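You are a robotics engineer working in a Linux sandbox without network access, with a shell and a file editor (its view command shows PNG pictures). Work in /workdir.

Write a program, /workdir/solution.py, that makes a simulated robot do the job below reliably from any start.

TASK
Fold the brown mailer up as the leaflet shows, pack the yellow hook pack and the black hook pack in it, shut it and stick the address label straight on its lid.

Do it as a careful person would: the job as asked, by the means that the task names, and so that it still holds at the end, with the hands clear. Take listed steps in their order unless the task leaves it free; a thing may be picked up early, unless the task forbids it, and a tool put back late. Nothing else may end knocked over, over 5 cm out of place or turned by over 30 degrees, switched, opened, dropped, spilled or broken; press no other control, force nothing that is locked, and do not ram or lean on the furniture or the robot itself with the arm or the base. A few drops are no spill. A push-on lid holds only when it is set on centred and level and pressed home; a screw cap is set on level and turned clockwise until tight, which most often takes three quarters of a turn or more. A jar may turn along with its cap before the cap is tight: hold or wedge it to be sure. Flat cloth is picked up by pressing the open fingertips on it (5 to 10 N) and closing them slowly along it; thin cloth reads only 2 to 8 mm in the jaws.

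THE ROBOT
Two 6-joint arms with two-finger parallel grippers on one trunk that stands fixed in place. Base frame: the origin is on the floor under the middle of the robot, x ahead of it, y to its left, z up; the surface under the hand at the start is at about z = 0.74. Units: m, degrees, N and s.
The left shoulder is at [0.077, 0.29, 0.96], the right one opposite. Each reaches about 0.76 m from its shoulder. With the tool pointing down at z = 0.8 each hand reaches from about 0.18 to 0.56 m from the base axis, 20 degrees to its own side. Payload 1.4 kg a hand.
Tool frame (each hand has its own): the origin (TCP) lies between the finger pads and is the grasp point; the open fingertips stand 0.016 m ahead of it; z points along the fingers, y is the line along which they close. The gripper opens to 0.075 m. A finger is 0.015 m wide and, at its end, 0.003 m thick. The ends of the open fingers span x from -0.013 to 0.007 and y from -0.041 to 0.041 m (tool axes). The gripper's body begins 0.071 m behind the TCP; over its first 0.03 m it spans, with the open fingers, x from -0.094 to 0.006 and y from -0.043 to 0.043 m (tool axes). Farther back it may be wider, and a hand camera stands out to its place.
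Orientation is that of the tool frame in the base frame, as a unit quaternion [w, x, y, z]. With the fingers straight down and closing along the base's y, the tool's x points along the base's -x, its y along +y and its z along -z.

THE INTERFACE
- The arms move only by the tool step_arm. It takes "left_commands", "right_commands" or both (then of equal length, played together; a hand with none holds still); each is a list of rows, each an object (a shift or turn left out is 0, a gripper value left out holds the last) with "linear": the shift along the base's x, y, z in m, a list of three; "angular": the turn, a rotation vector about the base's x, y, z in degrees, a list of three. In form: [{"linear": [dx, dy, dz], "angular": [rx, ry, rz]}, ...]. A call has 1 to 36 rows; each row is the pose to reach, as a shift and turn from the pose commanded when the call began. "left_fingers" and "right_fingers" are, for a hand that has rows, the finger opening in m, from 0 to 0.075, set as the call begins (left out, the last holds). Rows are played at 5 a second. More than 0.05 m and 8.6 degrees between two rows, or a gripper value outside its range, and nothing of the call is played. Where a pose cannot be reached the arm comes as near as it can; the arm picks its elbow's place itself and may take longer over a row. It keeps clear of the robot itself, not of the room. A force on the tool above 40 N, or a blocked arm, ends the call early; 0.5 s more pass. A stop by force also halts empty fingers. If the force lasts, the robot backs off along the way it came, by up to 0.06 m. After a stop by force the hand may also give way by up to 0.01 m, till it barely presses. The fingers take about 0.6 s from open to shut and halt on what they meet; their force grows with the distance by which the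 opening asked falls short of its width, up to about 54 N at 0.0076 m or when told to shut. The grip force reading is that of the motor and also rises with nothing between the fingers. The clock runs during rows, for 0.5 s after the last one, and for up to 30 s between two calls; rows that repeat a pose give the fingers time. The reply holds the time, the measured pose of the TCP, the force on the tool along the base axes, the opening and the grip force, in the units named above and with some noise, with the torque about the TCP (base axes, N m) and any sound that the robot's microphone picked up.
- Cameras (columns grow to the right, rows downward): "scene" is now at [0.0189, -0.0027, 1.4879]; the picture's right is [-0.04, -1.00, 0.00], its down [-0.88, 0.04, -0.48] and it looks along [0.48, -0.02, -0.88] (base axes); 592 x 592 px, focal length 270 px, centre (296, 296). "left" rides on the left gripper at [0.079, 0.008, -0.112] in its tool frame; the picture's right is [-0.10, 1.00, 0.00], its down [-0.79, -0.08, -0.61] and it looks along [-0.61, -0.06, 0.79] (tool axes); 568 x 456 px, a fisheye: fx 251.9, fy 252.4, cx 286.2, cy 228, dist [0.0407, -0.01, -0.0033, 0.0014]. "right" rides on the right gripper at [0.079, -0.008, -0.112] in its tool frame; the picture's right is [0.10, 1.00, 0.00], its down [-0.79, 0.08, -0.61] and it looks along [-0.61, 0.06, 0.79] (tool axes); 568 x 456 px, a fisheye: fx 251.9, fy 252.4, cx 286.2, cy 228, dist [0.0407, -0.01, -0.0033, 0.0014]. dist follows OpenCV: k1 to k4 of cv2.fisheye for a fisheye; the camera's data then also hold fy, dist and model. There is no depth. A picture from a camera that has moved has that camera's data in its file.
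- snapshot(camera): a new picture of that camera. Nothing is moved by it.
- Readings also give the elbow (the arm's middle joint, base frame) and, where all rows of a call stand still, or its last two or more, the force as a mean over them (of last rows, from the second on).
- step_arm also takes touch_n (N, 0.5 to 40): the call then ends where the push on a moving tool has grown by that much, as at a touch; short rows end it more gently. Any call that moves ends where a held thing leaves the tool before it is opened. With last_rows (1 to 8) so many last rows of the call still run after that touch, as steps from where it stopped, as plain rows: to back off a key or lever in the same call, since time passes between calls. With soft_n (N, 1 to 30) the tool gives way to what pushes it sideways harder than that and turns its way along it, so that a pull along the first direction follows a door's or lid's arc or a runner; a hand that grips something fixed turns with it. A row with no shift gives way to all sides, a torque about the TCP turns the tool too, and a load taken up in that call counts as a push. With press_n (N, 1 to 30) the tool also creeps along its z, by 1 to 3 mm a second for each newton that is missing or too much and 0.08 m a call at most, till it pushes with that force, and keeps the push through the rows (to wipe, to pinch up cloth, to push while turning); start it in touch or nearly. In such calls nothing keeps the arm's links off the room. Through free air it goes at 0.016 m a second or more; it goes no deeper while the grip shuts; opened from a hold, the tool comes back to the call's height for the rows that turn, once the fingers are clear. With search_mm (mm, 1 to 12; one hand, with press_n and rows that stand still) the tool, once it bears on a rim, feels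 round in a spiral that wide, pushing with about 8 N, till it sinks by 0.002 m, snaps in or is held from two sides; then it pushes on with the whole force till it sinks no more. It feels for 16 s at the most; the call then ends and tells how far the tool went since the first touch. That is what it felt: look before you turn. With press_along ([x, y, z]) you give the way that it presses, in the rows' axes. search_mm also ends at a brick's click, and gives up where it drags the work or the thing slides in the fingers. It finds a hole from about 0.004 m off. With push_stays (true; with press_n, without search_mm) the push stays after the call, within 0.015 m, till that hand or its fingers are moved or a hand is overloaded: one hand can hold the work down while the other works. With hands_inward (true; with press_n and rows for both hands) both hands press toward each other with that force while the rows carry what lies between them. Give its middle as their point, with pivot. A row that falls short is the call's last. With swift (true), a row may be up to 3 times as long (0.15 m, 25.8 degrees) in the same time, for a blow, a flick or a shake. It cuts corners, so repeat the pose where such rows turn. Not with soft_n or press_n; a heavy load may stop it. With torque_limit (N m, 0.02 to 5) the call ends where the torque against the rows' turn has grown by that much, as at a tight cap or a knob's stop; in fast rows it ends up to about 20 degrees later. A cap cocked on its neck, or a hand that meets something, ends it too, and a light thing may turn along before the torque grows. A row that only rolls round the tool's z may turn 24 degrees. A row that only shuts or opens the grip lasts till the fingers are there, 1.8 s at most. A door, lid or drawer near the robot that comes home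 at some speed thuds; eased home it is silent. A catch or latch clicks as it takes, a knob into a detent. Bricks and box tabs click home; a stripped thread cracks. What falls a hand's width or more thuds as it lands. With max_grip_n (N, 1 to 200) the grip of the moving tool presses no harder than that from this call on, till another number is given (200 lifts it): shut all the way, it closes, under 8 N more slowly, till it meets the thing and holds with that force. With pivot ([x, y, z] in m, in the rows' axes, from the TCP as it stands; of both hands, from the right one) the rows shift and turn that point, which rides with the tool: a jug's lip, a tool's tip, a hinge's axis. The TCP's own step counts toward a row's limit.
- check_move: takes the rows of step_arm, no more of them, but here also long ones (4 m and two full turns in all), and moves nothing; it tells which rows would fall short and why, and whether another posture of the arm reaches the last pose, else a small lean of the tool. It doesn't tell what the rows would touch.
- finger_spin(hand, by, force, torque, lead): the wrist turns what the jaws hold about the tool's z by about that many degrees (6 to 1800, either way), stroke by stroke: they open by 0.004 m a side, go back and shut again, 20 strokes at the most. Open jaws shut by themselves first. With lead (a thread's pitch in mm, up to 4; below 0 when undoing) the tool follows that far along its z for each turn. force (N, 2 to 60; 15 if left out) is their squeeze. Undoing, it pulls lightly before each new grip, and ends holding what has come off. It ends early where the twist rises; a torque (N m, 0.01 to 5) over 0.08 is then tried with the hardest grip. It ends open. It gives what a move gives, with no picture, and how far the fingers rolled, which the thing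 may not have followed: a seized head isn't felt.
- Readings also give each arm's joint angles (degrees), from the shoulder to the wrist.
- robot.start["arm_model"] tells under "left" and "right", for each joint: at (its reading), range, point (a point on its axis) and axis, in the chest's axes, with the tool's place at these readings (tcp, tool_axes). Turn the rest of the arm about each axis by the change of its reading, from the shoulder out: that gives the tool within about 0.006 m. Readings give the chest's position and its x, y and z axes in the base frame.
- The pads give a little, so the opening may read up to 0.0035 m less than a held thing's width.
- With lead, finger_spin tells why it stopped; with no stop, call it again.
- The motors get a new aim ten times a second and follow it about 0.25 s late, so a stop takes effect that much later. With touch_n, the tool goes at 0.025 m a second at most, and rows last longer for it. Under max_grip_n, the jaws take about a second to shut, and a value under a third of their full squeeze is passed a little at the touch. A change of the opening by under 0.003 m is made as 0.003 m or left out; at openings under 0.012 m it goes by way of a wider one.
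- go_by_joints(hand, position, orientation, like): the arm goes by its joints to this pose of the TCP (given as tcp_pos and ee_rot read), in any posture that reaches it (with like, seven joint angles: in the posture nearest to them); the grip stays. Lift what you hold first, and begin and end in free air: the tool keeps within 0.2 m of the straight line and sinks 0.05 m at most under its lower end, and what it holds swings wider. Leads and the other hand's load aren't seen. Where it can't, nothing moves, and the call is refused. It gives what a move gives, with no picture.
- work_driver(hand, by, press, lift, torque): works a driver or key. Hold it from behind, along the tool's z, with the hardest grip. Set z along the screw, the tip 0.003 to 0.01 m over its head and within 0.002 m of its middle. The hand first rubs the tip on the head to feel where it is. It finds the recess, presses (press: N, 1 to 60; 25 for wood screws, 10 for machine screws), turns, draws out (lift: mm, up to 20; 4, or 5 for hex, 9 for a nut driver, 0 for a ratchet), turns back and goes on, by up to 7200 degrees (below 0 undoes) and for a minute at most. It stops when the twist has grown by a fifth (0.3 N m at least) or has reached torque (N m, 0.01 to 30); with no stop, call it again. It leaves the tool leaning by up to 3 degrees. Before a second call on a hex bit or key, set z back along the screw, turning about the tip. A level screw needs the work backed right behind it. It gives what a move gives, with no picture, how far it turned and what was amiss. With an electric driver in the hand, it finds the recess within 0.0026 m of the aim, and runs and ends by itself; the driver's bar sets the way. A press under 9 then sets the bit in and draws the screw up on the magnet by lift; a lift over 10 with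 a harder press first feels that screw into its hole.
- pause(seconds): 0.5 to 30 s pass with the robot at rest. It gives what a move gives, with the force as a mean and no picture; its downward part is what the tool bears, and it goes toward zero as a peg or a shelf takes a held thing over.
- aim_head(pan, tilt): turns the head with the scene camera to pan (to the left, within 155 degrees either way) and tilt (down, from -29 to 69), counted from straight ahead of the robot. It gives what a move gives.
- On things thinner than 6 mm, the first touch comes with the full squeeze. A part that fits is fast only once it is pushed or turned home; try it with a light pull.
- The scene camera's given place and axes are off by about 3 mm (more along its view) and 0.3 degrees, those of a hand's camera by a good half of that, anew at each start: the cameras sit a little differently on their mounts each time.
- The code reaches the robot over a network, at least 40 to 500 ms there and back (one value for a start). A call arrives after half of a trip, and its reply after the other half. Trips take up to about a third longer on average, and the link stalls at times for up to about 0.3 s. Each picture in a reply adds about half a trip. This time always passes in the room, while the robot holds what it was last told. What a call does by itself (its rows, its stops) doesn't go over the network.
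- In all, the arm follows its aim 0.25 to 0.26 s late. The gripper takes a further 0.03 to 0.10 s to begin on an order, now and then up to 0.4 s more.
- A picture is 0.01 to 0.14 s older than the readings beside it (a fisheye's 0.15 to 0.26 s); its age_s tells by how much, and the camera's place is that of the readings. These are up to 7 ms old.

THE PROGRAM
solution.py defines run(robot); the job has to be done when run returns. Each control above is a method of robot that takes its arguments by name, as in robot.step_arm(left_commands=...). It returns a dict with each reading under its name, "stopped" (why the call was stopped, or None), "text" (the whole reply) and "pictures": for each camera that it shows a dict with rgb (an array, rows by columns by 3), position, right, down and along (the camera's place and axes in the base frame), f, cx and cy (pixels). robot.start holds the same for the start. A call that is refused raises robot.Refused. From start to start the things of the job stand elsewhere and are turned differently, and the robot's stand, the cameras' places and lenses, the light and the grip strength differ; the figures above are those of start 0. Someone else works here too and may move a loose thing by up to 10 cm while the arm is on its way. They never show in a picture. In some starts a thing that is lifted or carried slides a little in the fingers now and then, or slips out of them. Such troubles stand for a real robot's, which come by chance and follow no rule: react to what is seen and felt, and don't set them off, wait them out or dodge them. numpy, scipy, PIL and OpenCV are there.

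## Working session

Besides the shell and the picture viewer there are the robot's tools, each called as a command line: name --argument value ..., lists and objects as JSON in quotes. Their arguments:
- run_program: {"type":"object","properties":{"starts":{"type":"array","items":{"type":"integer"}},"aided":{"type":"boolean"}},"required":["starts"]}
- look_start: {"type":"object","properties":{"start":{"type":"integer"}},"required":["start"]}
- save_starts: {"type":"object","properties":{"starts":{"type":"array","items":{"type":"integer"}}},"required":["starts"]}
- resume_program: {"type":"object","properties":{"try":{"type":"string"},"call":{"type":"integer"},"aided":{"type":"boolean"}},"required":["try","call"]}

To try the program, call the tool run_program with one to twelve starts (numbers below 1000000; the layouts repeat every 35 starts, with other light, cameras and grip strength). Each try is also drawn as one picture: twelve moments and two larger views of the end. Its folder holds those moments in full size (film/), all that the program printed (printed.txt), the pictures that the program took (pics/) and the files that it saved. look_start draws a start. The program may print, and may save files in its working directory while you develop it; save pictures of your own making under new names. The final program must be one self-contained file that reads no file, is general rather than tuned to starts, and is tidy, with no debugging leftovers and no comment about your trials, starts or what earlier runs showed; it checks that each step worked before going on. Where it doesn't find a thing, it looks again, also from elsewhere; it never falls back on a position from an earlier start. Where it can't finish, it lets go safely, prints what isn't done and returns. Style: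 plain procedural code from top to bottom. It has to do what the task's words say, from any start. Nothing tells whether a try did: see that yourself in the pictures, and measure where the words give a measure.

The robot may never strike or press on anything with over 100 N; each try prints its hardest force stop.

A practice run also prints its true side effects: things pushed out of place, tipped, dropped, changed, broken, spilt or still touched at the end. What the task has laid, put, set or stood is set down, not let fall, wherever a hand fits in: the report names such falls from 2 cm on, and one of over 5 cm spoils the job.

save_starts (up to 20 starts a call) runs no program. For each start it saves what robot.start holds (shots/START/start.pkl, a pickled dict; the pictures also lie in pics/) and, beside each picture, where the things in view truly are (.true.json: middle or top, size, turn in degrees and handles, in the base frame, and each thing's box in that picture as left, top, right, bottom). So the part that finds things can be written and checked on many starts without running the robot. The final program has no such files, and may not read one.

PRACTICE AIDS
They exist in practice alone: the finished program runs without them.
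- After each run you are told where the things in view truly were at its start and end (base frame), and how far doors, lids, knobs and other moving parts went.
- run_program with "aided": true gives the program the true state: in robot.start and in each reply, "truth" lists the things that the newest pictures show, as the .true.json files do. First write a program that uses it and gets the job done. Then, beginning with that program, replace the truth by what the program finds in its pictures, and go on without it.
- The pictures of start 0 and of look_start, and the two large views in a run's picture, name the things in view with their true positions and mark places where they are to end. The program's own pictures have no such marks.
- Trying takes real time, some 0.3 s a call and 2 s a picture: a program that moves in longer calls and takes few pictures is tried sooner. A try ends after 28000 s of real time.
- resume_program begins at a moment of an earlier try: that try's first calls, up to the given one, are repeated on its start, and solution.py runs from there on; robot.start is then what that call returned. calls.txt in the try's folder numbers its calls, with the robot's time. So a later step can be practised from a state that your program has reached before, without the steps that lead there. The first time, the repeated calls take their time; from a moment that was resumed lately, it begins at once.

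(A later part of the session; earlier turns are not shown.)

```bash
cd /workdir && cat src/i_walls* && cat /tmp/x2.py
```

```text
# ---------------------------------------------------------------- the ears and the side walls

def fold_back_ear(hand):
    """Reaches behind a back ear, under the lid's wing, and pushes it round till it lies against its wall."""
    name, along = hand + " back ear", -SIDE[hand] * 0.088
    at = lambda angle, radius, *slant, up=0: raised(slanted(hand, on_arc(name, angle, radius, along, 0.0045), *slant), up)
    beside = at(-26, 0.078, 49, 46, 95)
    hop(hand, backed(beside, 0.025), width=0)
    work(hand, [beside, at(-38, 0.05, 49, 46, 95)], speed=0.1)
    bend(hand, name, 0.043, [(angle, along, *slant) for angle, *slant in (
        (-15, 49, 47, 95), (10, 49, 52, 90), (45, 49, 50, 90), (70, 46, 38, 90), (92, 36, 32, 90), (128, 35, 32, 90), (170, 40, 44, 90))], rest=4)
    work(hand, [at(145, 0.048, 38, 38, 90, up=0.007), at(120, 0.054, 38, 36, 90, up=0.025), at(112, 0.055, 38, 30, 90, up=0.055)])
    S["angles"][name] = 88


def push_wing_back(hand):
    """Pushes the upright lid back by a wing till it stays a little so; else the rising side flap catches on the wing's edge."""
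    before = lambda u: slanted(hand, (u, SIDE[hand] * 0.112, 0.125), 38, 30, 90)
    work(hand, [before(0.03), (before(0.09), along_box((0.6, 0, 0))), before(0.02)], speed=0.08)
    S["angles"].update({"lid": -1, hand + " wing": -1})


def fold_front_ear(hand):
    s, name = SIDE[hand], hand + " front ear"
    hop(hand, slanted(hand, on_arc(name, -18, 0.039, s * 0.092, 0.0045), 50, 15, 90), width=0)
    bend(hand, name, 0.039, [(angle, s * along, lean, pitch, 90) for angle, along, lean, pitch in (
        (-18, 0.092, 50, 15), (75, 0.092, 50, 15), (100, 0.093, 50, 0), (125, 0.097, 45, -10), (166, 0.1, 40, -12))], rest=4)
    work(hand, [slanted(hand, on_arc(name, 110, 0.045, s * 0.1, 0.005), 45, 0, 90), slanted(hand, (-0.01, s * 0.1, 0.09), 45, 10, 90)])
    S["angles"][name] = 88


def right_back_wall(hand):
    """Pushes the back wall upright by the lid."""
    start = np.clip(S["angles"]["back"] - 22, 40, 60)
    yaw = easiest(hand, lambda yaw: [behind_lid(hand, start, 0.084, 70 - start, v, yaw) for v in (0.15, 0.058)], (0, 8, 16))
    go(hand, behind_lid(hand, start, 0.084, 70 - start, 0.15, yaw), 0)
    push_lid(hand, [(start, 0.084, 70 - start, yaw), (78, 0.082, 5, yaw / 2), (100, 0.08, 0)], 3)
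    leave_lid(hand, 72)


def get_under_side(hand, pitch):
    """Tilts the mailer by its front wall, so that a side flap leaves the table, and slips the fingers under the flap."""
    s = SIDE[hand]
    holder, held, force = S["hold"]
    under = lambda v: slanted(hand, (-0.03, s * v, 0.007), 35, pitch)
    hop(hand, raised(under(0.235), 0.02), width=0)
    edge = S["box"] @ pose(p=(0, -s * 0.088, 0))
    move({holder: [(held, (0, 0, -2)), edge @ pose(rx(s * 11)) @ inv(edge) @ held]}, speed=0.08, rest=1)
    move({hand: [raised(under(0.215), 0.008), under(0.19)]}, speed=0.1)
    hinge = S["box"] @ crease_frame("front")
    upright = hinge @ pose(ry(-3)) @ inv(hinge) @ held
    move({holder: [held, (upright, (0, 0, -force))]}, speed=0.08)
    S["hold"] = holder, upright, force
    S["angles"].update({hand + " outer": 11, hand + " top": 8, hand + " inner": 7})
    ear = hand + " back ear"
    track(ear, also=[{ear: 10}])
    require(S["angles"][ear] > 55, f"the {ear} did not stay folded")
    S["angles"][ear] = 88


def on_side(hand, outer, top, inner, radius, u, push, lean, pitch, width=0.0):
    """The pose of jaws whose inner fingertip is on a side flap's inner wall, at these angles of its creases, and their push."""
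    panel = placings({hand + " outer": outer, hand + " top": top, hand + " inner": inner})[hand + " inner"]
    point = apply(panel, (u, SIDE[hand] * (0.1561 + radius), -0.0025))
    return slanted(hand, point, lean, pitch, finger=-width / 2), push * along_box(panel[:3, 2])


def raise_flat_side(hand, pitch):
    """Lifts a side flap upright by its far end, which begins to curl it."""
    work(hand, [on_side(hand, *way) for way in (
        (15, 2, 2, 0.038, -0.028, 0.2, 42, pitch), (35, 8, 6, 0.038, -0.025, 0.4, 55, min(pitch, 30)), (50, 11, 9, 0.04, -0.02, 0.5, 62, 25))], speed=0.08)
    work(hand, [on_side(hand, *way, 25, 0.06) for way in (
        (60, 14, 11, 0.04, -0.015, 0.6, 62), (75, 18, 14, 0.04, -0.015, 0.6, 62), (90, 22, 18, 0.04, -0.015, 0.8, 60))],
        speed=0.07, fingers={hand: 0.06})


def raise_curled_side(hand):
    """Pushes a side flap that has sprung back upright again, with the outer finger on its outer wall."""
    name = hand + " outer"
    behind = lambda angle: slanted(hand, on_arc(name, angle, 0.038, SIDE[hand] * 0.015, 0.002), 60, 25, finger=0.03)
    hop(hand, backed(behind(38), 0.035), 0.1, 0.06)
    work(hand, [behind(38)] + [(behind(angle), tangent(name, angle)) for angle in (55, 72, 90)], speed=0.07)


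def follow_holder(before):
    """Takes the mailer to have slid along with the holding hand, as that gave way from an earlier pose."""
    holder, held, force = S["hold"]
    now = tool(holder)
    slide = pose(rz(yaw_of(now @ inv(before))), apply(now, TIP) * (1, 1, 0)) @ pose(p=apply(before, TIP) * (-1, -1, 0))
    if distance(slide @ S["box"], S["box"]) > 0.005:
        S.update(box=slide @ S["box"], hold=(holder, slide @ held, force))


def roll_side(hand, before):
    """Rolls an upright side flap over the ears and pinches it together, so that its tabs come to their slots.
    before: the holding hand's pose when the mailer was last seen."""
    work(hand, [on_side(hand, *way, 25, 0.06) for way in ((90, 35, 30, 0.04, -0.015, 1, 45), (90, 50, 40, 0.038, -0.015, 1.2, 34))], speed=0.07)
    follow_holder(before)
    work(hand, [on_side(hand, 90, 68, 55, 0.033, 0, 1.7, 21, 35, 0.046)], speed=0.05, fingers={hand: 0.046})
    work(hand, [on_side(hand, 90, 80, 72, 0.038, 0.015, 1, 6, 46, 0.028)], speed=0.05, fingers={hand: 0.028})
    work(hand, [astride(hand, 0.078)], speed=0.05)
    if apply(tool(hand), TIP)[2] > TABLE + 0.027:
        insist(hand, 3, 1)
    work(hand, [astride(hand)], speed=0.05, fingers={hand: 0.011}, rest=1)
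    grip({hand: 0}, 5, max_grip_n=6)
    for squeeze in (14, 25):
        if opening(hand) > 0.015:  # the tabs have stuck on the floor
            grip({hand: 0.03})
            work(hand, [(shifted(astride(hand, z=0.015), along_box((-0.018, 0, 0))), (0, 0, -1))], rest=1)
            grip({hand: 0}, 6, max_grip_n=squeeze)
    require(0.007 < opening(hand) < 0.016, f"the {hand} side wall did not roll over")
    S["angles"].update({hand + " outer": 90, hand + " top": 85, hand + " inner": 95, "back": 88})


def astride(hand, v=0.085, z=0.024):
    """The pose of jaws that come from the front over a rolled side wall; a little lower, their throat bears on it."""
    return slanted(hand, (0.036, SIDE[hand] * v, z), 0, 52)


def bear_down(hand):
    work(hand, [(astride(hand, z=0.017), (0, 0, -7))], rest=3)


def slide_tabs(hand):
    """Between loose jaws the pressed wall goes home, if its tabs are in their slots. Else it comes down on them short of
    the slots, and the shutting jaws slide them there."""
    grip({hand: 0.014})
    if not S["clicks"]:
        work(hand, [astride(hand, z=0.027)], rest=1)
        bear_down(hand)
    for squeeze in (10, 20):
        if opening(hand) > 0.0098:
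            grip({hand: 0}, 5, max_grip_n=squeeze)


def right_both_walls(hand):
    """While a hand squeezes the rolled wall, and so the ears in it, the other one rights the back wall and takes the front wall again."""
    helper = other(hand)
    release()
    step_aside(helper)
    S["hold"] = hand, S["aim"][hand], 7
    right_back_wall(helper)
    step_aside(helper)
    move({hand: astride(hand, z=0.028)})
    hold_front_wall(helper, angle=91)
    bear_down(hand)


def lock_side(hand):
    """Presses on the rolled side wall till its tabs click home. Its ears let it down only with both walls upright,
    which the first side, once locked, keeps so."""
    bear_down(hand)
    for remedy in 3 * [right_both_walls if hand == "left" else slide_tabs, slide_tabs, slide_tabs]:
        if not S["clicks"]:
            remedy(hand)
    work(hand, [astride(hand)])
    work(hand, [astride(hand), astride(hand, z=0.035), astride(hand, z=0.09)], speed=0.08, fingers={hand: 0.035}, max_grip_n=200)
    release()
    S["angles"].update(front=90 if S["clicks"] else 52, back=90 if S["clicks"] else 80)
    step_aside(*HANDS)
    require(S["clicks"], f"the tabs of the {hand} side wall did not click home")
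    track("lid")


def fold_side(hand):
    """Folds a side's ears in, rolls its flap over them and locks it."""
    if S.get("side") != hand:
        S.update(side=hand, clicks=0)
    if not S["clicks"]:
        place, _ = choose_place(SIDE_POSES) if hand == "left" else choose_place(mirrored(SIDE_POSES) + PACKING_POSES, left=0.19)
        hold_front_wall(other(hand), place)
        track("back")
        pitch = easiest(hand, lambda pitch: [slanted(hand, (-0.03, SIDE[hand] * 0.235, 0.007), 35, pitch)], (30, 35, 25, 20, 15))
        if S["angles"][hand + " outer"] < 25:
            fold_back_ear(hand)
            if hand == "right":
                push_wing_back(hand)
            fold_front_ear(hand)
            if hand == "left":
                right_back_wall(hand)
            get_under_side(hand, pitch)
        before = tool(other(hand))
        if S["angles"][hand + " top"] + S["angles"][hand + " inner"] > 55:
            raise_curled_side(hand)
        else:
            if S["angles"][hand + " outer"] >= 25:
                hop(hand, slanted(hand, (-0.03, SIDE[hand] * 0.18, 0.03), 42, pitch), 0.1, 0)
            raise_flat_side(hand, pitch)
        roll_side(hand, before)
        lock_side(hand)


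def press_sides():
    """Presses both side walls right down, on their tops."""
    for hand in HANDS:
        on_top = lambda lean: slanted(hand, (-0.01, SIDE[hand] * 0.081, 0.0645), lean, 22, 90)
        T = on_top(easiest(hand, lambda lean: [raised(on_top(lean), 0.045)], (-8, -3, 3, 10, 20)))
        hop(hand, raised(T, 0.02), 0.11, 0)
        move({hand: [T, (T, (0, 0, -13))]}, speed=0.06, rest=3)
        move({hand: [T, raised(T, 0.04)]})
        step_aside(hand)
def fold_side(hand):
    pitch = easiest(hand, lambda pitch: [slanted(hand, (-0.03, SIDE[hand] * 0.235, 0.007), 35, pitch)], (30, 35, 25, 20, 15))
    S['angles']['left back ear']=88
    before = tool(other(hand))
    raise_flat_side(hand, pitch); roll_side(hand, before)
    log(angles_text())
    for f in (7, 11, 15, 19):
        work(hand, [(astride(hand, z=0.017), (0, 0, -f))], rest=3); log(f, angles_text(), S['reply']['left_grasp_force'], S['reply']['left_torque'])
        if S['clicks']: break
    look('left'); look('right')
    for w in (0.011, 0.014):
      if not S['clicks']:
        grip({hand: w}); log(angles_text())
    look('scene')
    raise _Stop
```

```bash
cd /workdir && cat src/g_things* && cat src/m_job*
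```

```text
# ---------------------------------------------------------------- the table, the packs and the label
# A pack's frame: origin on the table under its middle, x along it.
# The label's frame: origin in its middle, x along it toward the end that lies on the feeder.

def rectangle(length, width):
    return vec((1, 1), (1, -1), (-1, -1), (-1, 1)) * (length / 2, width / 2)


PACK = np.array([(x, y, z) for x, y in rectangle(0.072, 0.048) for z in (0, 0.018)])
LABEL = np.c_[rectangle(0.085, 0.06), np.zeros(4)]
FEEDER_TOP = 0.075


def find_table(pictures):
    """Finds the table top's middle and turn, with x leading away from the robot, and half its depth and width."""
    cell, top = 0.005, S["table colour"]
    xs, ys = np.arange(-0.3, 1.5, cell), np.arange(-0.9, 1.3, cell)
    rgb = np.max([plan_view(picture, on_table(0, 0, 0), xs, ys) for picture in pictures], 0)
    mask = (np.abs(rgb / (rgb.sum(-1, keepdims=True) + 1) - top / top.sum()).max(-1) < 0.025) & (rgb.sum(-1) > 0.62 * top.sum())
    mask = cv2.morphologyEx(mask.astype(np.uint8), cv2.MORPH_OPEN, np.ones((7, 7)))
    near = np.hypot(xs[:, None] - S["box"][0, 3], ys - S["box"][1, 3]) < 0.4
    _, parts, stats, _ = cv2.connectedComponentsWithStats(mask)
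    cells = np.argwhere(np.isin(parts, parts[near & (mask > 0)]) & (stats[parts, 4] * cell ** 2 > 0.01))
    require(len(cells), "the table is not in sight")
    (i, j), size, yaw = cv2.minAreaRect(cells)
    x, y, yaw = xs[0] + i * cell, ys[0] + j * cell, yaw + 90 * (size[0] > size[1])
    S["table"] = on_table(x, y, yaw + 180 * (rz(yaw)[:2, 0] @ (x, y) < 0))
    S["table size"] = np.sort(size) * cell / 2


def is_dark(rgb):
    table = rgb[is_table(rgb) > 0.9]
    level = np.median(table.sum(-1)) if len(table) > 100 else 280
    return (1 - is_table(rgb)) * ramp(rgb.sum(-1) / level, 0.8, 0.6), level


def white_vote(rgb):
    """1 on white paper, also between the bars of its print, and -1 elsewhere."""
    bright = rgb.sum(-1) / max(np.percentile(rgb.sum(-1), 99), 2 * is_dark(rgb)[1])
    white = (1 - is_table(rgb)) * ramp(np.abs(warmth(rgb)), 0.09, 0.05) * ramp(bright, 0.5, 0.76)
    return 2 * cv2.morphologyEx(white.astype(np.float32), cv2.MORPH_CLOSE, np.ones((5, 5))) - 1


def yellow_vote(rgb):
    return 2 * cv2.morphologyEx(is_yellow(rgb).astype(np.float32), cv2.MORPH_CLOSE, np.ones((7, 7))) - 1


def black_vote(rgb):
    black = (1 - is_table(rgb)) * ramp(warmth(rgb), 0.07, 0.04)
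    return 2 * cv2.morphologyEx(black.astype(np.float32), cv2.MORPH_OPEN, np.ones((4, 4))) - 1


def printed_vote(rgb):
    """As black_vote, but only near white print, of which the robot's dark parts have none."""
    dark, level = is_dark(rgb)
    near = lambda mask: cv2.dilate(mask.astype(np.float32), np.ones((19, 19)))
    vote = black_vote(rgb)
    return np.minimum(vote, 1.3 * near(np.maximum(vote, 0) * ramp(rgb.sum(-1) / level, 0.9, 1.2)) * near(dark) - 0.3)


def fit_pack(picture, rough):
    """A pack's pose near a rough one, and how well it agrees with the picture."""
    vote_of = lambda rgb: 1 - 2 * is_table(rgb)
    solids_of = lambda x: [apply(nudged(rough, x), PACK + np.sign(PACK) * (1, 1, 0) * x[3] / 1000)]
    x, agreement = fit_solids([picture], vote_of, rough[:3, 3], 0.09, solids_of, vec(6, 6, 10, 1))
    return nudged(rough, x), agreement


def find_pack(colour, picture):
    """The pose of a pack that lies free on the table, or None."""
    rough, seen = search_outline(picture, yellow_vote if colour == "yellow" else printed_vote,
                                 rectangle(0.076, 0.052), 0.01, range(0, 180, 10), 0.003)
    pack, agreement = fit_pack(picture, rough)
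    return pack if seen > 0.55 and agreement > 0.6 else None


def fit_label(picture, rough, free_height=0.01):
    """The label's pose near a rough one, and how well it agrees with the picture."""
    placed = lambda x: raised(nudged(rough, x), x[3] / 1000)
    x, agreement = fit_solids([picture], white_vote, rough[:3, 3], 0.09, lambda x: [apply(placed(x), LABEL)], vec(5, 5, 4, free_height))
    return placed(x), agreement


def find_label(picture):
    """The pose of the label on its feeder, or None."""
    rough, seen = search_outline(picture, white_vote, LABEL[:, :2], FEEDER_TOP, range(0, 180, 6), 0.003)
    label, agreement = fit_label(picture, raised(rough, FEEDER_TOP))
    dark = is_dark(plan_view(picture, label, np.linspace(-0.12, 0.12, 81), np.linspace(-0.1, 0.1, 67)))[0]
    if dark[:20, 18:49].mean() > dark[-20:, 18:49].mean():
        label = label @ pose(rz(180))
    return label if seen > 0.6 and agreement > 0.55 else None


# ---------------------------------------------------------------- the job

def keep_trying(step, *args):
    """Does a step; where it fails, clears the hands, finds the mailer again and starts the step anew."""
    for attempt in range(4):
        try:
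            if attempt:
                clear_hands()
            if attempt and step is not survey:
                find_mailer()
            return step(*args)
        except (Failed, S["robot"].Refused) as trouble:
            print(f"Setback: {trouble}.")
    raise Failed


def clear_hands():
    """Sets down a pack that is carried, lets go of the mailer and takes both hands up. An arm that meets something
    on the way swings inward first."""
    S.pop("hold", None)
    for hand in HANDS:
        for inward in (0, 5, 10):
            try:
                if hand == "left" and "carried" in S and opening(hand) > 0.04:
                    hop(hand, raised(S["carried"], 0.004), 0.1)
                S.pop("carried", None)
                S["aim"][hand], S["push"][hand] = tool(hand), np.zeros(3)
                move({hand: S["aim"][hand]})
                grip({hand: min(0.075, opening(hand) + 0.02)}, max_grip_n=200)
                clear = backed(S["aim"][hand], 0.05)
                if not inward and clear[2, 3] < TABLE + 0.3 and ease(hand, clear) > min(0, ease(hand, S["aim"][hand])) - 3:
                    move({hand: clear})
                up = swung(hand, at_least(S["aim"][hand], 0.1), -SIDE[hand] * inward)
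                move({hand: easiest(hand, lambda T: [T], [between(up, parked(hand), f) for f in (0, 0.1, 0.2, 0.3)])})
                park(hand)
                break
            except (Failed, S["robot"].Refused) as trouble:
                print(f"While clearing the {hand} hand: {trouble}.")


def fold_front_wall():
    if S["angles"]["front"] < 10:
        lift_front_wall(make_ready())
    if S["angles"]["front"] < 42:
        raise_front_wall()


def fold_back_wall():
    fold_front_wall()
    if S["angles"]["back"] <= 22:
        lift_lid(choose_place(LID_POSES + TAKING_POSES, 0.28, WIDE_FEET)[0])
    raise_back_wall()
    if S["angles"]["back"] < 74:
        raise_back_wall()
    require(S["angles"]["back"] > 66, "the back wall did not stay up")


def run(robot):
    steps = [("survey the table", survey), ("fold the front wall", fold_front_wall), ("fold the back wall", fold_back_wall),
             ("fold the left side", fold_side, "left"), ("fold the right side", fold_side, "right"), ("press the sides home", press_sides),
             ("pack the yellow hook pack", put_in_pack, "yellow"), ("pack the black hook pack", put_in_pack, "black"),
             ("fold the left wing", fold_wing, "left"), ("fold the right wing", fold_wing, "right"), ("fold the tuck flap", fold_flap),
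             ("shut the lid", shut_lid), ("stick the label on", stick_label)]
    begin(robot)
    try:
        while steps:
            keep_trying(*steps[0][1:])
            steps.pop(0)
    except Failed:
        print(f"Giving up. Not done: {', '.join(step[0] for step in steps)}.")
    clear_hands()
```

```bash
cd /workdir && cat src/b_motion* | sed -n 1,330p; grep -n "def hold_front_wall" -A42 src/h_fold*
```

```text
# ---------------------------------------------------------------- moving

FRICTION = vec(0.2, 0.68, 0.38, 0.33, 0.34, 0.36)
STIFFNESS = np.radians([80, 80, 80, 10, 10, 10]) / 1.17
TIP = vec(0.0015, 0, 0.016)
PLATE = vec(0.162, 0.46, 0.856)
OPEN_JAWS = vec((-0.005, 0.035, -0.06), (-0.005, -0.035, -0.06))


def small(x):
    return pose(turn(x[:3]), np.asarray(x[3:6]) / 1000)


def true_pose(hand, q, error=None):
    """Where the tool really is at the read joint angles q, by the arm's calibration."""
    x = S["error"][hand] if error is None else error
    foot = pose(p=(0.06, 0.3 * SIDE[hand], 0.96))
    sag = np.zeros(6)
    frames = arm_frames(hand, q)
    weight = np.cross(frames[3][:3, 2], [0, 0, 1])
    sag[3], sag[4] = x[18] * weight @ frames[2][:3, 1], x[19] * SIDE[hand] * weight @ frames[2][:3, 0]
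    return foot @ small(x[6:12]) @ inv(foot) @ arm_frames(hand, q + x[:6] + sag)[4] @ small(x[12:18])


def motor_joints(hand, T):
    """The joint readings at which the tool really is at T, and their margin to the limits."""
    M = T
    for _ in range(3):
        q, margin = joints_for(hand, M)
        now = true_pose(hand, q)
        M = arm_frames(hand, q)[4]
        M = pose(T[:3, :3] @ now[:3, :3].T @ M[:3, :3], M[:3, 3] + T[:3, 3] - now[:3, 3])
    return joints_for(hand, M)


def wind_up(hand, q, force):
    """How far (degrees) the soft joints must be aimed past q for the fingertips to push with this force."""
    if not np.any(force):
        return np.zeros(6)
    tips = [apply(arm_frames(hand, q + step)[4], TIP) for step in np.vstack([np.zeros(6), 0.01 * np.eye(6)])]
    return (tips[1:] - tips[0]) @ force / np.radians(0.01) / STIFFNESS


def wound_up(hand, T, force):
    """The pose to command for the fingertips to push with this force at pose T."""
    q = joints_for(hand, T)[0]
    return arm_frames(hand, q + wind_up(hand, q, np.asarray(force, float)))[4]


def tool(hand):
    """The tool's pose. A part of the joints' give under a push does not show in their readings."""
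    q = joints_for(hand, read_pose(S["reply"], hand))[0]
    return true_pose(hand, q - 0.145 * wind_up(hand, q, S["push"][hand]))


def opening(hand):
    return S["reply"][hand + "_gripper_width"]


def begin(robot):
    S.update(robot=robot, reply=robot.start, clicks=0, error={h: np.zeros(20) for h in HANDS}, sights={h: [] for h in HANDS})
    S["command"], S["obstacles"] = {h: read_pose(robot.start, h) for h in HANDS}, np.zeros((0, 3))
    S["aim"] = dict(S["command"])
    S["lag"], S["doubt"] = {h: np.zeros(6) for h in HANDS}, dict.fromkeys(HANDS, 0)
    S["push"] = {h: np.zeros(3) for h in HANDS}
    S["gain"], S["head error"] = {c: np.ones(3, np.float32) for c in robot.start["pictures"]}, np.eye(4)
    S["mount"] = {h: inv(S["command"][h]) @ camera_pose(robot.start["pictures"][h]) for h in HANDS}


def play(commands, **options):
    """Sends motor poses, row by row, and keeps track of what is commanded. A call is taken up again where it ended only
    because card came free of both fingers, a row fell a little short, or a push that was meant was taken for a block."""
    blocks = 0
    while all(commands.values()):
        commands = thin_out(commands)
        rows = {hand + "_commands": [{"linear": (T[:3, 3] - S["command"][hand][:3, 3]).tolist(),
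                                      "angular": rotvec(T[:3, :3] @ S["command"][hand][:3, :3].T).tolist()} for T in poses[:36]]
                for hand, poses in commands.items()}
        reply = S["reply"] = S["robot"].step_arm(**rows, **options)
        S["clicks"] += reply["text"].count("click")
        stopped, short = reply["stopped"], re.search(r"(left|right) hand out of reach.*?row (\d+).*?short by ([\d.]+)", reply["text"])
        stop = re.search(r"row (\d+) \((left|right) hand.*(held thing|blocked;)", stopped or "")
        pushing = stop and np.any(S["push"][stop[2]]) and "leant" not in reply["text"] and blocks < 2
        harmless = stop and (stop[3] == "held thing" or pushing)
        played = int(stop[1]) - 1 if stop else int(short[2]) if short else 36
        if stopped:
            blocks += "blocked" in stopped
            S["command"] = {hand: read_pose(reply, hand) for hand in HANDS}
        else:
            S["command"].update({hand: poses[:played][-1] for hand, poses in commands.items()})
        if short and not stopped:
            S["doubt"][short[1]] += float(short[3]) + 0.0005
        if (stopped and not harmless) or (short and S["doubt"][short[1]] > 0.015):
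            for hand in HANDS if stopped else commands:
                S["lag"][hand], S["push"][hand] = np.zeros(6), np.zeros(3)
                S["aim"][hand] = tool(hand)
            raise Failed(f"a move was cut short: {stopped or 'the pose is out of reach'}")
        commands = {hand: poses[played:] for hand, poses in commands.items()}


def renew_command(hand):
    """After rows that fell short the robot's commanded pose is not known exactly: sets it anew, in free air."""
    T = S["command"][hand]
    if S["doubt"][hand] or distance(T, read_pose(S["reply"], hand)) > 0.02:
        S["reply"] = S["robot"].go_by_joints(
            hand=hand, position=T[:3, 3].tolist(), orientation=np.roll(Rotation.from_matrix(T[:3, :3]).as_quat(), 1).tolist(),
            like=S["reply"][hand + "_joint angles"])
        S["doubt"][hand] = 0


def move(paths, speed=0.15, fingers=None, rest=0, **options):
    """Moves one or both tools in step through their ways: lists of poses, or of (pose, force to push with)."""
    ways = {}
    for hand, path in paths.items():
        steps = [step if isinstance(step, tuple) else (step, np.zeros(3)) for step in (path if isinstance(path, list) else [path])]
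        ways[hand] = [(S["aim"][hand], S["push"][hand])] + [(T, np.asarray(force, float)) for T, force in steps]
    legs = max(len(way) for way in ways.values())
    ways = {h: way + [way[-1]] * (legs - len(way)) for h, way in ways.items()}
    spin = min(36, 15 + 200 * speed)
    times = [0]
    for i in range(legs - 1):
        times.append(times[-1] + 1e-4 + max(max(
            distance(way[i][0], way[i + 1][0]) / speed, angle_between(way[i][0], way[i + 1][0]) / spin,
            np.linalg.norm((way[i + 1][1] - way[i][1]) * [3, 3, 1]) / 20) for way in ways.values()))
    marks = [0]
    for b in times[1:]:
        if b - marks[-1] >= 0.15 or b == times[-1]:
            marks += list(np.linspace(marks[-1], b, 1 + int(np.ceil((b - marks[-1]) / 0.2)))[1:])
    rows = {h: [] for h in ways}
    for hand, way in ways.items():
        before = motor_joints(hand, way[0][0])[0]
        for f in np.interp(marks[1:], times, range(legs)):
            i = min(int(f), legs - 2)
            (A, a), (B, b) = way[i:i + 2]
            q, margin = motor_joints(hand, between(A, B, f - i))
            require(margin > -8, f"the {hand} arm cannot reach its pose")
            S["lag"][hand] = np.clip(S["lag"][hand] + 4 * (q - before), -FRICTION, FRICTION)
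            before = q
            q = q + S["lag"][hand] + wind_up(hand, q, a + (f - i) * (b - a))
            rows[hand].append(arm_frames(hand, np.clip(q, LIMITS[:, 0] + 1, LIMITS[:, 1] - 1))[4])
        rows[hand] += [rows[hand][-1]] * rest
    for hand, way in ways.items():
        S["aim"][hand], S["push"][hand] = way[-1]
    play(rows, **{h + "_fingers": w for h, w in (fingers or {}).items()}, **options)


def swing(hand, A, B):
    """A way from pose A to pose B through free air that the joints can follow: a list of poses."""
    straight = [between(A, B, f) for f in np.linspace(0, 1, 9)[1:]]
    a, b = motor_joints(hand, A)[0], motor_joints(hand, B)[0]
    lowest = min(apply(T, TIP)[2] for T in (A, B)) - TABLE
    by_joints = [at_least(true_pose(hand, a + f * (b - a)), lowest) for f in np.linspace(0, 1, 9)[1:-1]] + [B]
    followed = all(motor_joints(hand, T)[1] > 0 for T in straight[:-1]) and abs(a[5] - b[5]) < 150
    room = lambda way: min(ease(hand, T) for T in way)
    return straight if followed and (room(straight) > -2 or room(straight) > room(by_joints) - 2) else by_joints


def thin_out(rows):
    """Puts in rows where a step would be longer than the robot takes."""
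    out = {h: [S["command"][h]] for h in rows}
    for i in range(len(next(iter(rows.values())))):
        n = 1 + int(max(max(distance(r[i], out[h][-1]) / 0.048, angle_between(r[i], out[h][-1]) / 8.4) for h, r in rows.items()))
        for h, r in rows.items():
            out[h] += [between(out[h][-1], r[i], k / n) for k in range(1, n + 1)]
    return {h: r[1:] for h, r in out.items()}


def settle(*hands, within=0.001):
    """Takes out what friction has left between aim and place."""
    for _ in range(2):
        rows = {}
        for hand in hands:
            if distance(tool(hand), S["aim"][hand]) > within:
                aim = motor_joints(hand, S["aim"][hand])[0]
                now = joints_for(hand, read_pose(S["reply"], hand))[0]
                lead = joints_for(hand, S["command"][hand])[0] - now
                off = aim - now
                lead = np.where(np.abs(off) < 0.08, lead, np.where(lead * off > 0, lead, 0.7 * FRICTION * np.sign(off)))
                S["lag"][hand] = np.clip(lead, -1.6 * FRICTION, 1.6 * FRICTION)
                q = np.clip(aim + S["lag"][hand], LIMITS[:, 0] + 1, LIMITS[:, 1] - 1)
                rows[hand] = [arm_frames(hand, q)[4]] * 2
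        if not rows:
            return
        play(rows)


def grip(widths, rows=4, **options):
    play({h: [S["command"][h]] * rows for h in widths}, **{h + "_fingers": w for h, w in widths.items()}, **options)


def hand_pose(tip, pointing=(0, 0, -1), camera_side=(-1, 0, 0), point=TIP):
    """The tool pose that puts a point of the tool at tip, fingers along pointing, hand camera to camera_side."""
    R = facing(pointing, camera_side)
    return pose(R, np.asarray(tip, float) - R @ point)


def travel(ways, width=None, rest=0):
    """Takes hands along ways through free air; slowly where there is no room to spare."""
    roomy = all(ease(hand, T) > 0 for hand, way in ways.items() for T in way)
    move(ways, speed=0.22 if roomy else 0.1, fingers=None if width is None else dict.fromkeys(ways, width), rest=rest)


def go(hand, T, width=None):
    travel({hand: swing(hand, S["aim"][hand], T)}, width)


def at_least(T, height):
    """The pose, raised if need be till the fingertips are this high above the table."""
    return raised(T, max(0, TABLE + height - apply(T, TIP)[2]))


def hop(hand, T, over=0.085, width=None):
    """Takes a hand to a pose by way of a height above the table."""
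    start = at_least(S["aim"][hand], over)
    travel({hand: [start] + swing(hand, start, at_least(T, over)) + [T]}, width)


def swung(hand, T, angle):
    """A pose turned to the left about the hand's shoulder."""
    shoulder = pose(p=(0.06, SIDE[hand] * 0.3, 0))
    return shoulder @ pose(rz(angle)) @ inv(shoulder) @ T


def parked(hand):
    s = SIDE[hand]
    return swung(hand, pose(ry(-55) @ DOWN, (0.3, s * 0.32, 1.19)), s * max(0, 1.3 * s * yaw_of(S["table"])))


def way_round(hand, end):
    """A way through free air to a pose that keeps the hand clear of the standing mailer: direct, round its side or over it."""
    start, mailer, high = S["aim"][hand], mailer_edges(), 0.27

    def stops(T):
        tip, R = apply(at_least(T, high), TIP), parked(hand)[:3, :3]
        outs = [max(0, v - SIDE[hand] * apply(inv(S["box"]), tip)[1]) for v in (0.23, 0.3)]
        return T, *(shifted(T, along_box((0, SIDE[hand] * out, 0))) for out in outs), at_least(T, high), pose(R, tip - R @ TIP), parked(hand)

    def leg(A, B):
        """The poses from A to B, and their length, counted many times over where there is little room."""
        length = distance(A, B) + angle_between(A, B) / 500
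        way = swing(hand, A, B) if length > 0.001 else [B]
        return way, length * np.mean([1 + max(0, 10 - ease(hand, T, mailer)) ** 3 / 30 for T in way])

    direct, cost = leg(start, end)
    if cost < 1.5 * distance(start, end) + 0.2:
        return direct
    firsts, lasts = [leg(start, A) for A in stops(start)], [leg(B, end) for B in stops(end)]
    ways = [(first, leg(first[0][-1], B), last) for first in firsts for B, last in zip(stops(end), lasts)]
    return [T for way, _ in min(ways, key=lambda legs: sum(cost for _, cost in legs)) for T in way]


def go_round(hand, T, width=None):
    travel({hand: way_round(hand, T)}, width, rest=1)


def park(*hands):
    """Raises the hands out of the scene camera's view of the table."""
    travel({hand: way_round(hand, parked(hand)) for hand in hands})
    for hand in hands:
        renew_command(hand)
195:def hold_front_wall(hand, place=None, angle=88):
196-    """Pinches the front wall, stands it upright, slides the mailer to a place by it and holds it down there."""
197-    along = -0.042 * SIDE[hand]
198-    at_angle = lambda a: on_front_wall(hand, a, along, 35)
199-    move({hand: [(at_angle(a), (0, 0, -3)) for a in np.linspace(pinch_front_wall(hand, along, 35), angle, 3)[1:]]}, speed=0.08)
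200-    S["angles"]["front"] = angle
201-    if place is not None:
202-        S["box"] = place
203-        move({hand: raised(at_angle(angle), 0.002), other(hand): way_aside(other(hand))[-1]}, speed=0.08, rest=1)
204-        S["box"] = shifted(place, (tool(hand) - S["aim"][hand])[:3, 3] * (1, 1, 0))
205-    move({hand: [at_angle(angle), (at_angle(angle), (0, 0, -8))]})
206-    S["hold"] = hand, at_angle(angle), 8
207-
208-
209-def bring_to(place):
210-    """Slides the mailer to a place by its front wall, unless it is about there."""
211-    if distance(S["box"], place) > 0.015 or angle_between(S["box"], place) > 5:
212-        front = S["angles"]["front"]
213-        landed = lambda angle: place @ inv(S["box"]) @ on_front_wall("right", angle, 0.042, 35)
214-        hold_front_wall("right", place, easiest("right", lambda angle: [landed(angle), backed(landed(angle), 0.06)], (68, 75, 82, 88)))
215-        release(0.066)
216-        S["angles"]["front"] = front
217-        step_aside(*HANDS)
218-        track("front", "back")
219-
220-
221-def on_wing(back, lid, fold):
222-    """The pose, in the mailer's frame, of the left jaws on the lid's wing: at these slopes of the back wall and the lid,
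223-    and this fold of the wing."""
224-    return placings({"back": back, "lid": lid - back, "left wing": fold})["left wing"] @ hand_pose((0.168, 0.09, 0.0015), (-0.06, -1, 0))
225-
226-
227-def lift_lid(place):
228-    """Lifts the blank by its front wall and trails it to a place, takes the wing of the lid that is then off the table,
229-    sets the blank down and pulls the lid up."""
230-    hand, holder = "left", "right"
231-    grasp = lambda angle: inv(S["box"]) @ on_front_wall(holder, angle, 0.03, 30)
232-    landed = easiest(holder, lambda T: [T, backed(T, 0.045)], [place @ grasp(angle) for angle in (66, 72, 78, 84)])
233-    bent = max(0, S["angles"]["back"] - 4)
234-    drooping = pose(ry(19), (-0.003, 0, -0.023)) @ on_wing(4 + bent, 10 + bent, 22)
235-    aloft = easiest(hand, lambda T: [T @ drooping, backed(T @ drooping, 0.07)],
236-                    [place @ pose(rz(yaw) @ rx(15), (0, -0.02, 0.1)) for yaw in (0, 7, 14, 21)])
237-    pinch_front_wall(holder, 0.03, 30)
```

```bash
cd /workdir && cat src/j_packs* && cat src/l_label*
```

```text
# ---------------------------------------------------------------- packing

PACKING_PITCH = 41
PACK_VOTES = {"yellow": yellow_vote, "black": black_vote}


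def seek(what, find, hand):
    """Looks for a thing with the scene camera and a hand's camera, from one lookout after the other."""
    lookouts = [swung(hand, pose(DOWN, (x, SIDE[hand] * y, 1)), yaw_of(S["table"])) for x, y in ((0.29, 0.32), (0.42, 0.26), (0.42, 0.38), (0.25, 0.2))]
    for lookout in [None] + [T for T in lookouts if ease(hand, T, mailer_edges()) > 0]:
        park(*HANDS)
        if lookout is not None:
            go_round(hand, lookout, 0.075)
        for camera in ("scene", hand):
            found = find(without_arms(look(camera), S["reply"]) if camera == "scene" else look(camera))
            if found is not None:
                return found
    raise Failed(f"the {what} was not found")


def packed():
    """For each pack that lies in the mailer, how far it lies left of the middle."""
    park(*HANDS)
    if track("lid") < 0.7:
        find_mailer()
    picture, floor, found = look("scene"), raised(S["box"], CARD), {}
    starts = [vec(*x) for x in itertools.product((-16, 0, 16), range(-48, 49, 16), range(0, 180, 45))]
    for colour, vote_of in PACK_VOTES.items():
        x, agreement = fit_solids([picture], vote_of, floor[:3, 3], 0.12, lambda x: [apply(nudged(floor, x), PACK)], vec(6, 6, 10), starts)
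        if agreement > 0.25 and abs(x[0]) < 35 and abs(x[1]) < 60:
            found[colour] = x[1] / 1000
    return found


def on_pack(pitch, yaw=0):
    """The pose, in a pack's frame, of jaws that hold it by its long sides."""
    return pose(rz(yaw)) @ hand_pose((0.003, 0, 0.0065), ry(-pitch) @ (0, 0, -1), ry(-pitch) @ (-1, 0, 0))


def room_to_take(hand, T, mailer):
    return min(8, *(ease(hand, U, mailer) for U in (T, raised(T, 0.09))))


def pack_grasp(hand, pack, packing=False):
    """Of the ways to take a pack, for packing it or only for moving it, the one with most room, in the pack's frame; and that room."""
    ways = [(0, PACKING_PITCH)] if packing else itertools.product((0, 0.015, -0.015), (0, 15, 30, 41, -15, -25))
    mailer, grasps = mailer_edges(), [pose(p=(off, 0, 0)) @ on_pack(pitch, yaw) for off, pitch in ways for yaw in (0, 180)]
    return max(((grasp, room_to_take(hand, pack @ grasp, mailer)) for grasp in grasps), key=lambda way: way[1])


def take_pack(hand, colour, pack, grasp):
    """Looks at a pack from close by and grips it."""
    go_round(hand, raised(pack @ grasp, 0.09), 0.075)
    seen, agreement = fit_pack(look(hand), pack)
    require(agreement > 0.6 and distance(seen, pack) < 0.02, f"the {colour} pack is no longer where it was")
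    move({hand: [raised(seen @ grasp, 0.04), seen @ grasp]}, speed=0.08)
    grip({hand: 0}, 7, max_grip_n=10)
    require(0.042 < opening(hand) < 0.053, f"the {colour} pack was not caught")
    S["carried"] = seen @ grasp


def put_down(hand, T, width):
    move({hand: [raised(T, 0.06), T, (T, (0, 0, -1.5))]}, speed=0.08, rest=1)
    move({hand: T}, fingers={hand: width}, rest=3, max_grip_n=200)
    del S["carried"]


def room_to_lay(place, others, mailer):
    """How far a pack at this place keeps from the table's edges, the mailer and the other packs, in steps of 2 mm."""
    return 500 * min(on_table_by(place[:3, 3]) - 0.06, np.linalg.norm((mailer - place[:3, 3])[:, :2], axis=1).min() - 0.06,
                     *(distance(place, T) - 0.095 for T in others))


def turn_pack(hand, colour, pack, others):
    """Takes a pack from above and sets it down so that the hand can take it at the pitch needed for packing."""
    grasp, mailer = pack_grasp(hand, pack)[0], mailer_edges()
    places = [shifted(pack, (dx, dy, 0)) @ pose(rz(yaw)) for dx in (0, -0.07, 0.07, -0.14) for dy in (0, 0.07, -0.07) for yaw in range(0, 360, 30)]
    place = max(places, key=lambda place: min(room_to_lay(place, others, mailer) + 6, room_to_take(hand, place @ grasp, mailer),
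                                              pack_grasp(hand, place, packing=True)[1]) - 10 * distance(place, pack))
    take_pack(hand, colour, pack, grasp)
    move({hand: raised(S["carried"], 0.09)})
    go_round(hand, raised(place @ grasp, 0.09))
    put_down(hand, raised(place @ grasp, 0.002), 0.075)
    move({hand: raised(place @ grasp, 0.12)})


def draw_pack(hand, pack, others):
    """Hooks the shut fingertips over the far edge of a pack and draws it to where it can be taken."""
    mailer, toward = mailer_edges(), np.degrees(np.arctan2(pack[1, 3] - 0.3 * SIDE[hand], pack[0, 3] - 0.06))

    def hook(heading, roll):
        R = rz(heading) @ ry(-45) @ rz(-SIDE[hand] * roll)
        edge = 1 / np.max(np.abs(rz(heading)[:, 0] @ pack[:3, :2]) / PACK[:, :2].max(0))
        return hand_pose(pack[:3, 3] + rz(heading) @ (edge + 0.015, 0, 0.009), R @ (0, 0, -1), R @ (-1, 0, 0))

    def merit(way):
        T, pull = way
        rooms = [room_to_take(hand, T, mailer) + 4, room_to_take(hand, shifted(T, pull), mailer),
                 pack_grasp(hand, shifted(pack, pull))[1] - 3, *(room_to_lay(shifted(pack, f * pull), others, mailer) + 5 for f in (0.5, 1))]
        return np.dot(np.minimum(np.array(rooms) - 5, 0), (4, 4, 1, 0.5, 1)) - 10 * np.linalg.norm(pull)

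    T, pull = max(((hook(toward + a, roll), rz(toward + a) @ (-length, 0, 0))
                   for a in range(-60, 61, 15) for roll in (90, 45, -90) for length in (0.07, 0.12, 0.17)), key=merit)
    require(room_to_take(hand, T, mailer) > -4, "a pack is out of reach")
    go_round(hand, raised(T, 0.09), 0)
    move({hand: [T, (T, (0, 0, -1.5)), (shifted(T, pull), vec(0, 0, -1.5) + unit(pull)), raised(shifted(T, 0.95 * pull), 0.09)]}, speed=0.07)


def ready_pack(hand, colour):
    """Finds a pack and, if need be, draws it closer and turns it. Gives its pose and the grasp for packing it."""
    for moves_left in range(4, -1, -1):
        pack = seek(colour + " pack", lambda picture: find_pack(colour, picture), hand)
        grasp, room = pack_grasp(hand, pack, packing=True)
        if room > 0:
            return pack, grasp
        require(moves_left, f"the {colour} pack could not be laid ready")
        park(*HANDS)
        picture = without_arms(look("scene"), S["reply"])
        others = [T for T in (find_pack(c, picture) for c in PACK_VOTES if c != colour) if T is not None]
        if pack_grasp(hand, pack)[1] > 0:
            turn_pack(hand, colour, pack, others)
        else:
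            draw_pack(hand, pack, others)


def carry_in(colour, v):
    """Takes a pack by its long sides and sets it down in the mailer, this far left of the middle."""
    hand = "left"
    take_pack(hand, colour, *ready_pack(hand, colour))
    put = S["box"] @ pose(rx(9 * np.sign(v)), (0.002, v, CARD + 0.0035)) @ on_pack(PACKING_PITCH)
    before = shifted(put, along_box((-0.035, 0, 0.1)))
    move({hand: raised(S["carried"], 0.09)})
    go_round(hand, before)
    require(opening(hand) > 0.04, f"the {colour} pack slipped out of the fingers")
    move({hand: raised(put, 0.09)})
    put_down(hand, put, 0.055)
    move({hand: [raised(put, 0.05), before]}, speed=0.12)


def put_in_pack(colour):
    inside = packed()
    if colour not in inside:
        carry_in(colour, 0.032 if sum(inside.values()) < 0 else -0.032)
        require(colour in packed(), f"the {colour} pack is not in the mailer")


# ---------------------------------------------------------------- the label

LABEL_PLACE = pose(p=(0, -0.02, 0.063))


def on_label(hand, label, tilt, yaw, depth=0.013):
    """The pose of jaws that hold the label's free end by its faces, pointing down by tilt."""
    R = ry(tilt) @ rz(yaw)
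    return label @ hand_pose((depth - 0.0425, 0, 0), R @ (1, 0, 0), R @ (0, SIDE[hand], 0))


def laid(hand, slope, yaw):
    """The pose of the jaws when the label's far end lies in its place and the label rises from there at this slope."""
    free, a = 0.072, np.radians(slope)
    return on_label(hand, S["box"] @ shifted(LABEL_PLACE, (free * (1 - np.cos(a)), 0, free * np.sin(a))), 25 + 0.6 * max(0, 24 - slope), yaw)


def dab(u):
    return slanted("left", (u, LABEL_PLACE[1, 3], 0.065), 22, 0, 90)


def press_label(u):
    move({"left": [raised(dab(u), 0.008), dab(u), (dab(u), (0, 0, -5))]}, speed=0.06, rest=2)


def leave_label(u):
    move({"left": [dab(u), raised(dab(u), 0.008)]}, speed=0.06)


def labelled():
    """Whether the label lies on the lid."""
    park(*HANDS)
    track()
    return is_paper(plan_view(look("scene"), S["box"] @ LABEL_PLACE, np.arange(-0.03, 0.03, 0.002), np.arange(-0.02, 0.02, 0.002))).mean() > 0.3


def lay_label():
    """Peels the label off its feeder, lays it on the lid far end first, and holds it there with the other hand while the jaws let go."""
    hand = "right"
    label = seek("label", find_label, hand)
    tilt, yaw = max(((t, y) for t in (25, 20, 15, 11, 35, 45) for y in range(-40, 41, 5)), key=lambda way: min(
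        10, ease(hand, on_label(hand, label, *way)), ease(hand, raised(backed(on_label(hand, label, *way), 0.04), 0.06)),
        ease(hand, shifted(laid(hand, 8, way[1]), along_box((-0.025, 0, 0.011)))), ease(hand, laid(hand, 8, way[1])),
        ease(hand, laid(hand, 31, way[1]))) - 0.05 * (abs(way[0] - 25) + abs(way[1])))
    go(hand, raised(backed(on_label(hand, label, tilt, yaw), 0.03), 0.06), 0.024)
    seen, agreement = fit_label(look(hand), label, 2)
    require(agreement > 0.6 and distance(seen, label) < 0.02, "the label is no longer where it was")
    take = on_label(hand, seen, tilt, yaw)
    move({hand: [backed(take, 0.035), take]}, speed=0.06)
    settle(hand)
    grip({hand: 0})
    move({hand: [shifted(take, seen[:3, :3] @ d) for d in ((-0.005, 0, 0.01), (-0.01, 0, 0.025), (-0.02, 0, 0.05), (-0.03, 0, 0.085))]}, speed=0.04)
    over = raised(laid(hand, 31, yaw), 0.015)
    hop(hand, over, 0.16)
    settle(hand)
    usual = shifted(S["box"] @ LABEL_PLACE, along_box((0.0425, 0, 0.015))) @ pose(ry(31)) @ pose(p=(-0.0425, 0, 0))
    moved = lambda x: nudged(S["box"], x) @ inv(S["box"])
    x, agreement = fit_solids([look("scene")], white_vote, usual[:3, 3], 0.09, lambda x: [apply(moved(x) @ usual, LABEL)], vec(4, 4, 3))
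    if agreement < 0.45 or np.hypot(x[0], x[1]) > 25:  # the arm hides it
        x = np.zeros(3)
    lay = lambda slope: inv(moved(x)) @ laid(hand, slope, yaw)
    move({hand: raised(lay(31), 0.012)}, speed=0.03)
    settle(hand)
    move({hand: [lay(slope) for slope in (31, 24, 16, 8)]}, speed=0.03)
    hop("left", raised(dab(0.032), 0.015), 0.13, 0)
    press_label(0.032)
    leave_label(0.032)
    press_label(0.016)
    opened = raised(lay(8), 0.003)
    move({hand: opened}, fingers={hand: 0.012}, rest=2)
    move({hand: shifted(opened, along_box((-0.025, 0, 0.008)))}, speed=0.03)
    move({hand: shifted(opened, along_box((-0.025, SIDE[hand] * 0.14, 0.06)))})
    leave_label(0.016)


def stick_label():
    if not labelled():
        lay_label()
    hop("left", raised(dab(0), 0.008), 0.073, 0)
    for u in (0, -0.012, -0.024, -0.036):
        press_label(u)
        leave_label(u)
    step_aside(*HANDS)
    require(labelled(), "the label does not lie on the lid")
```

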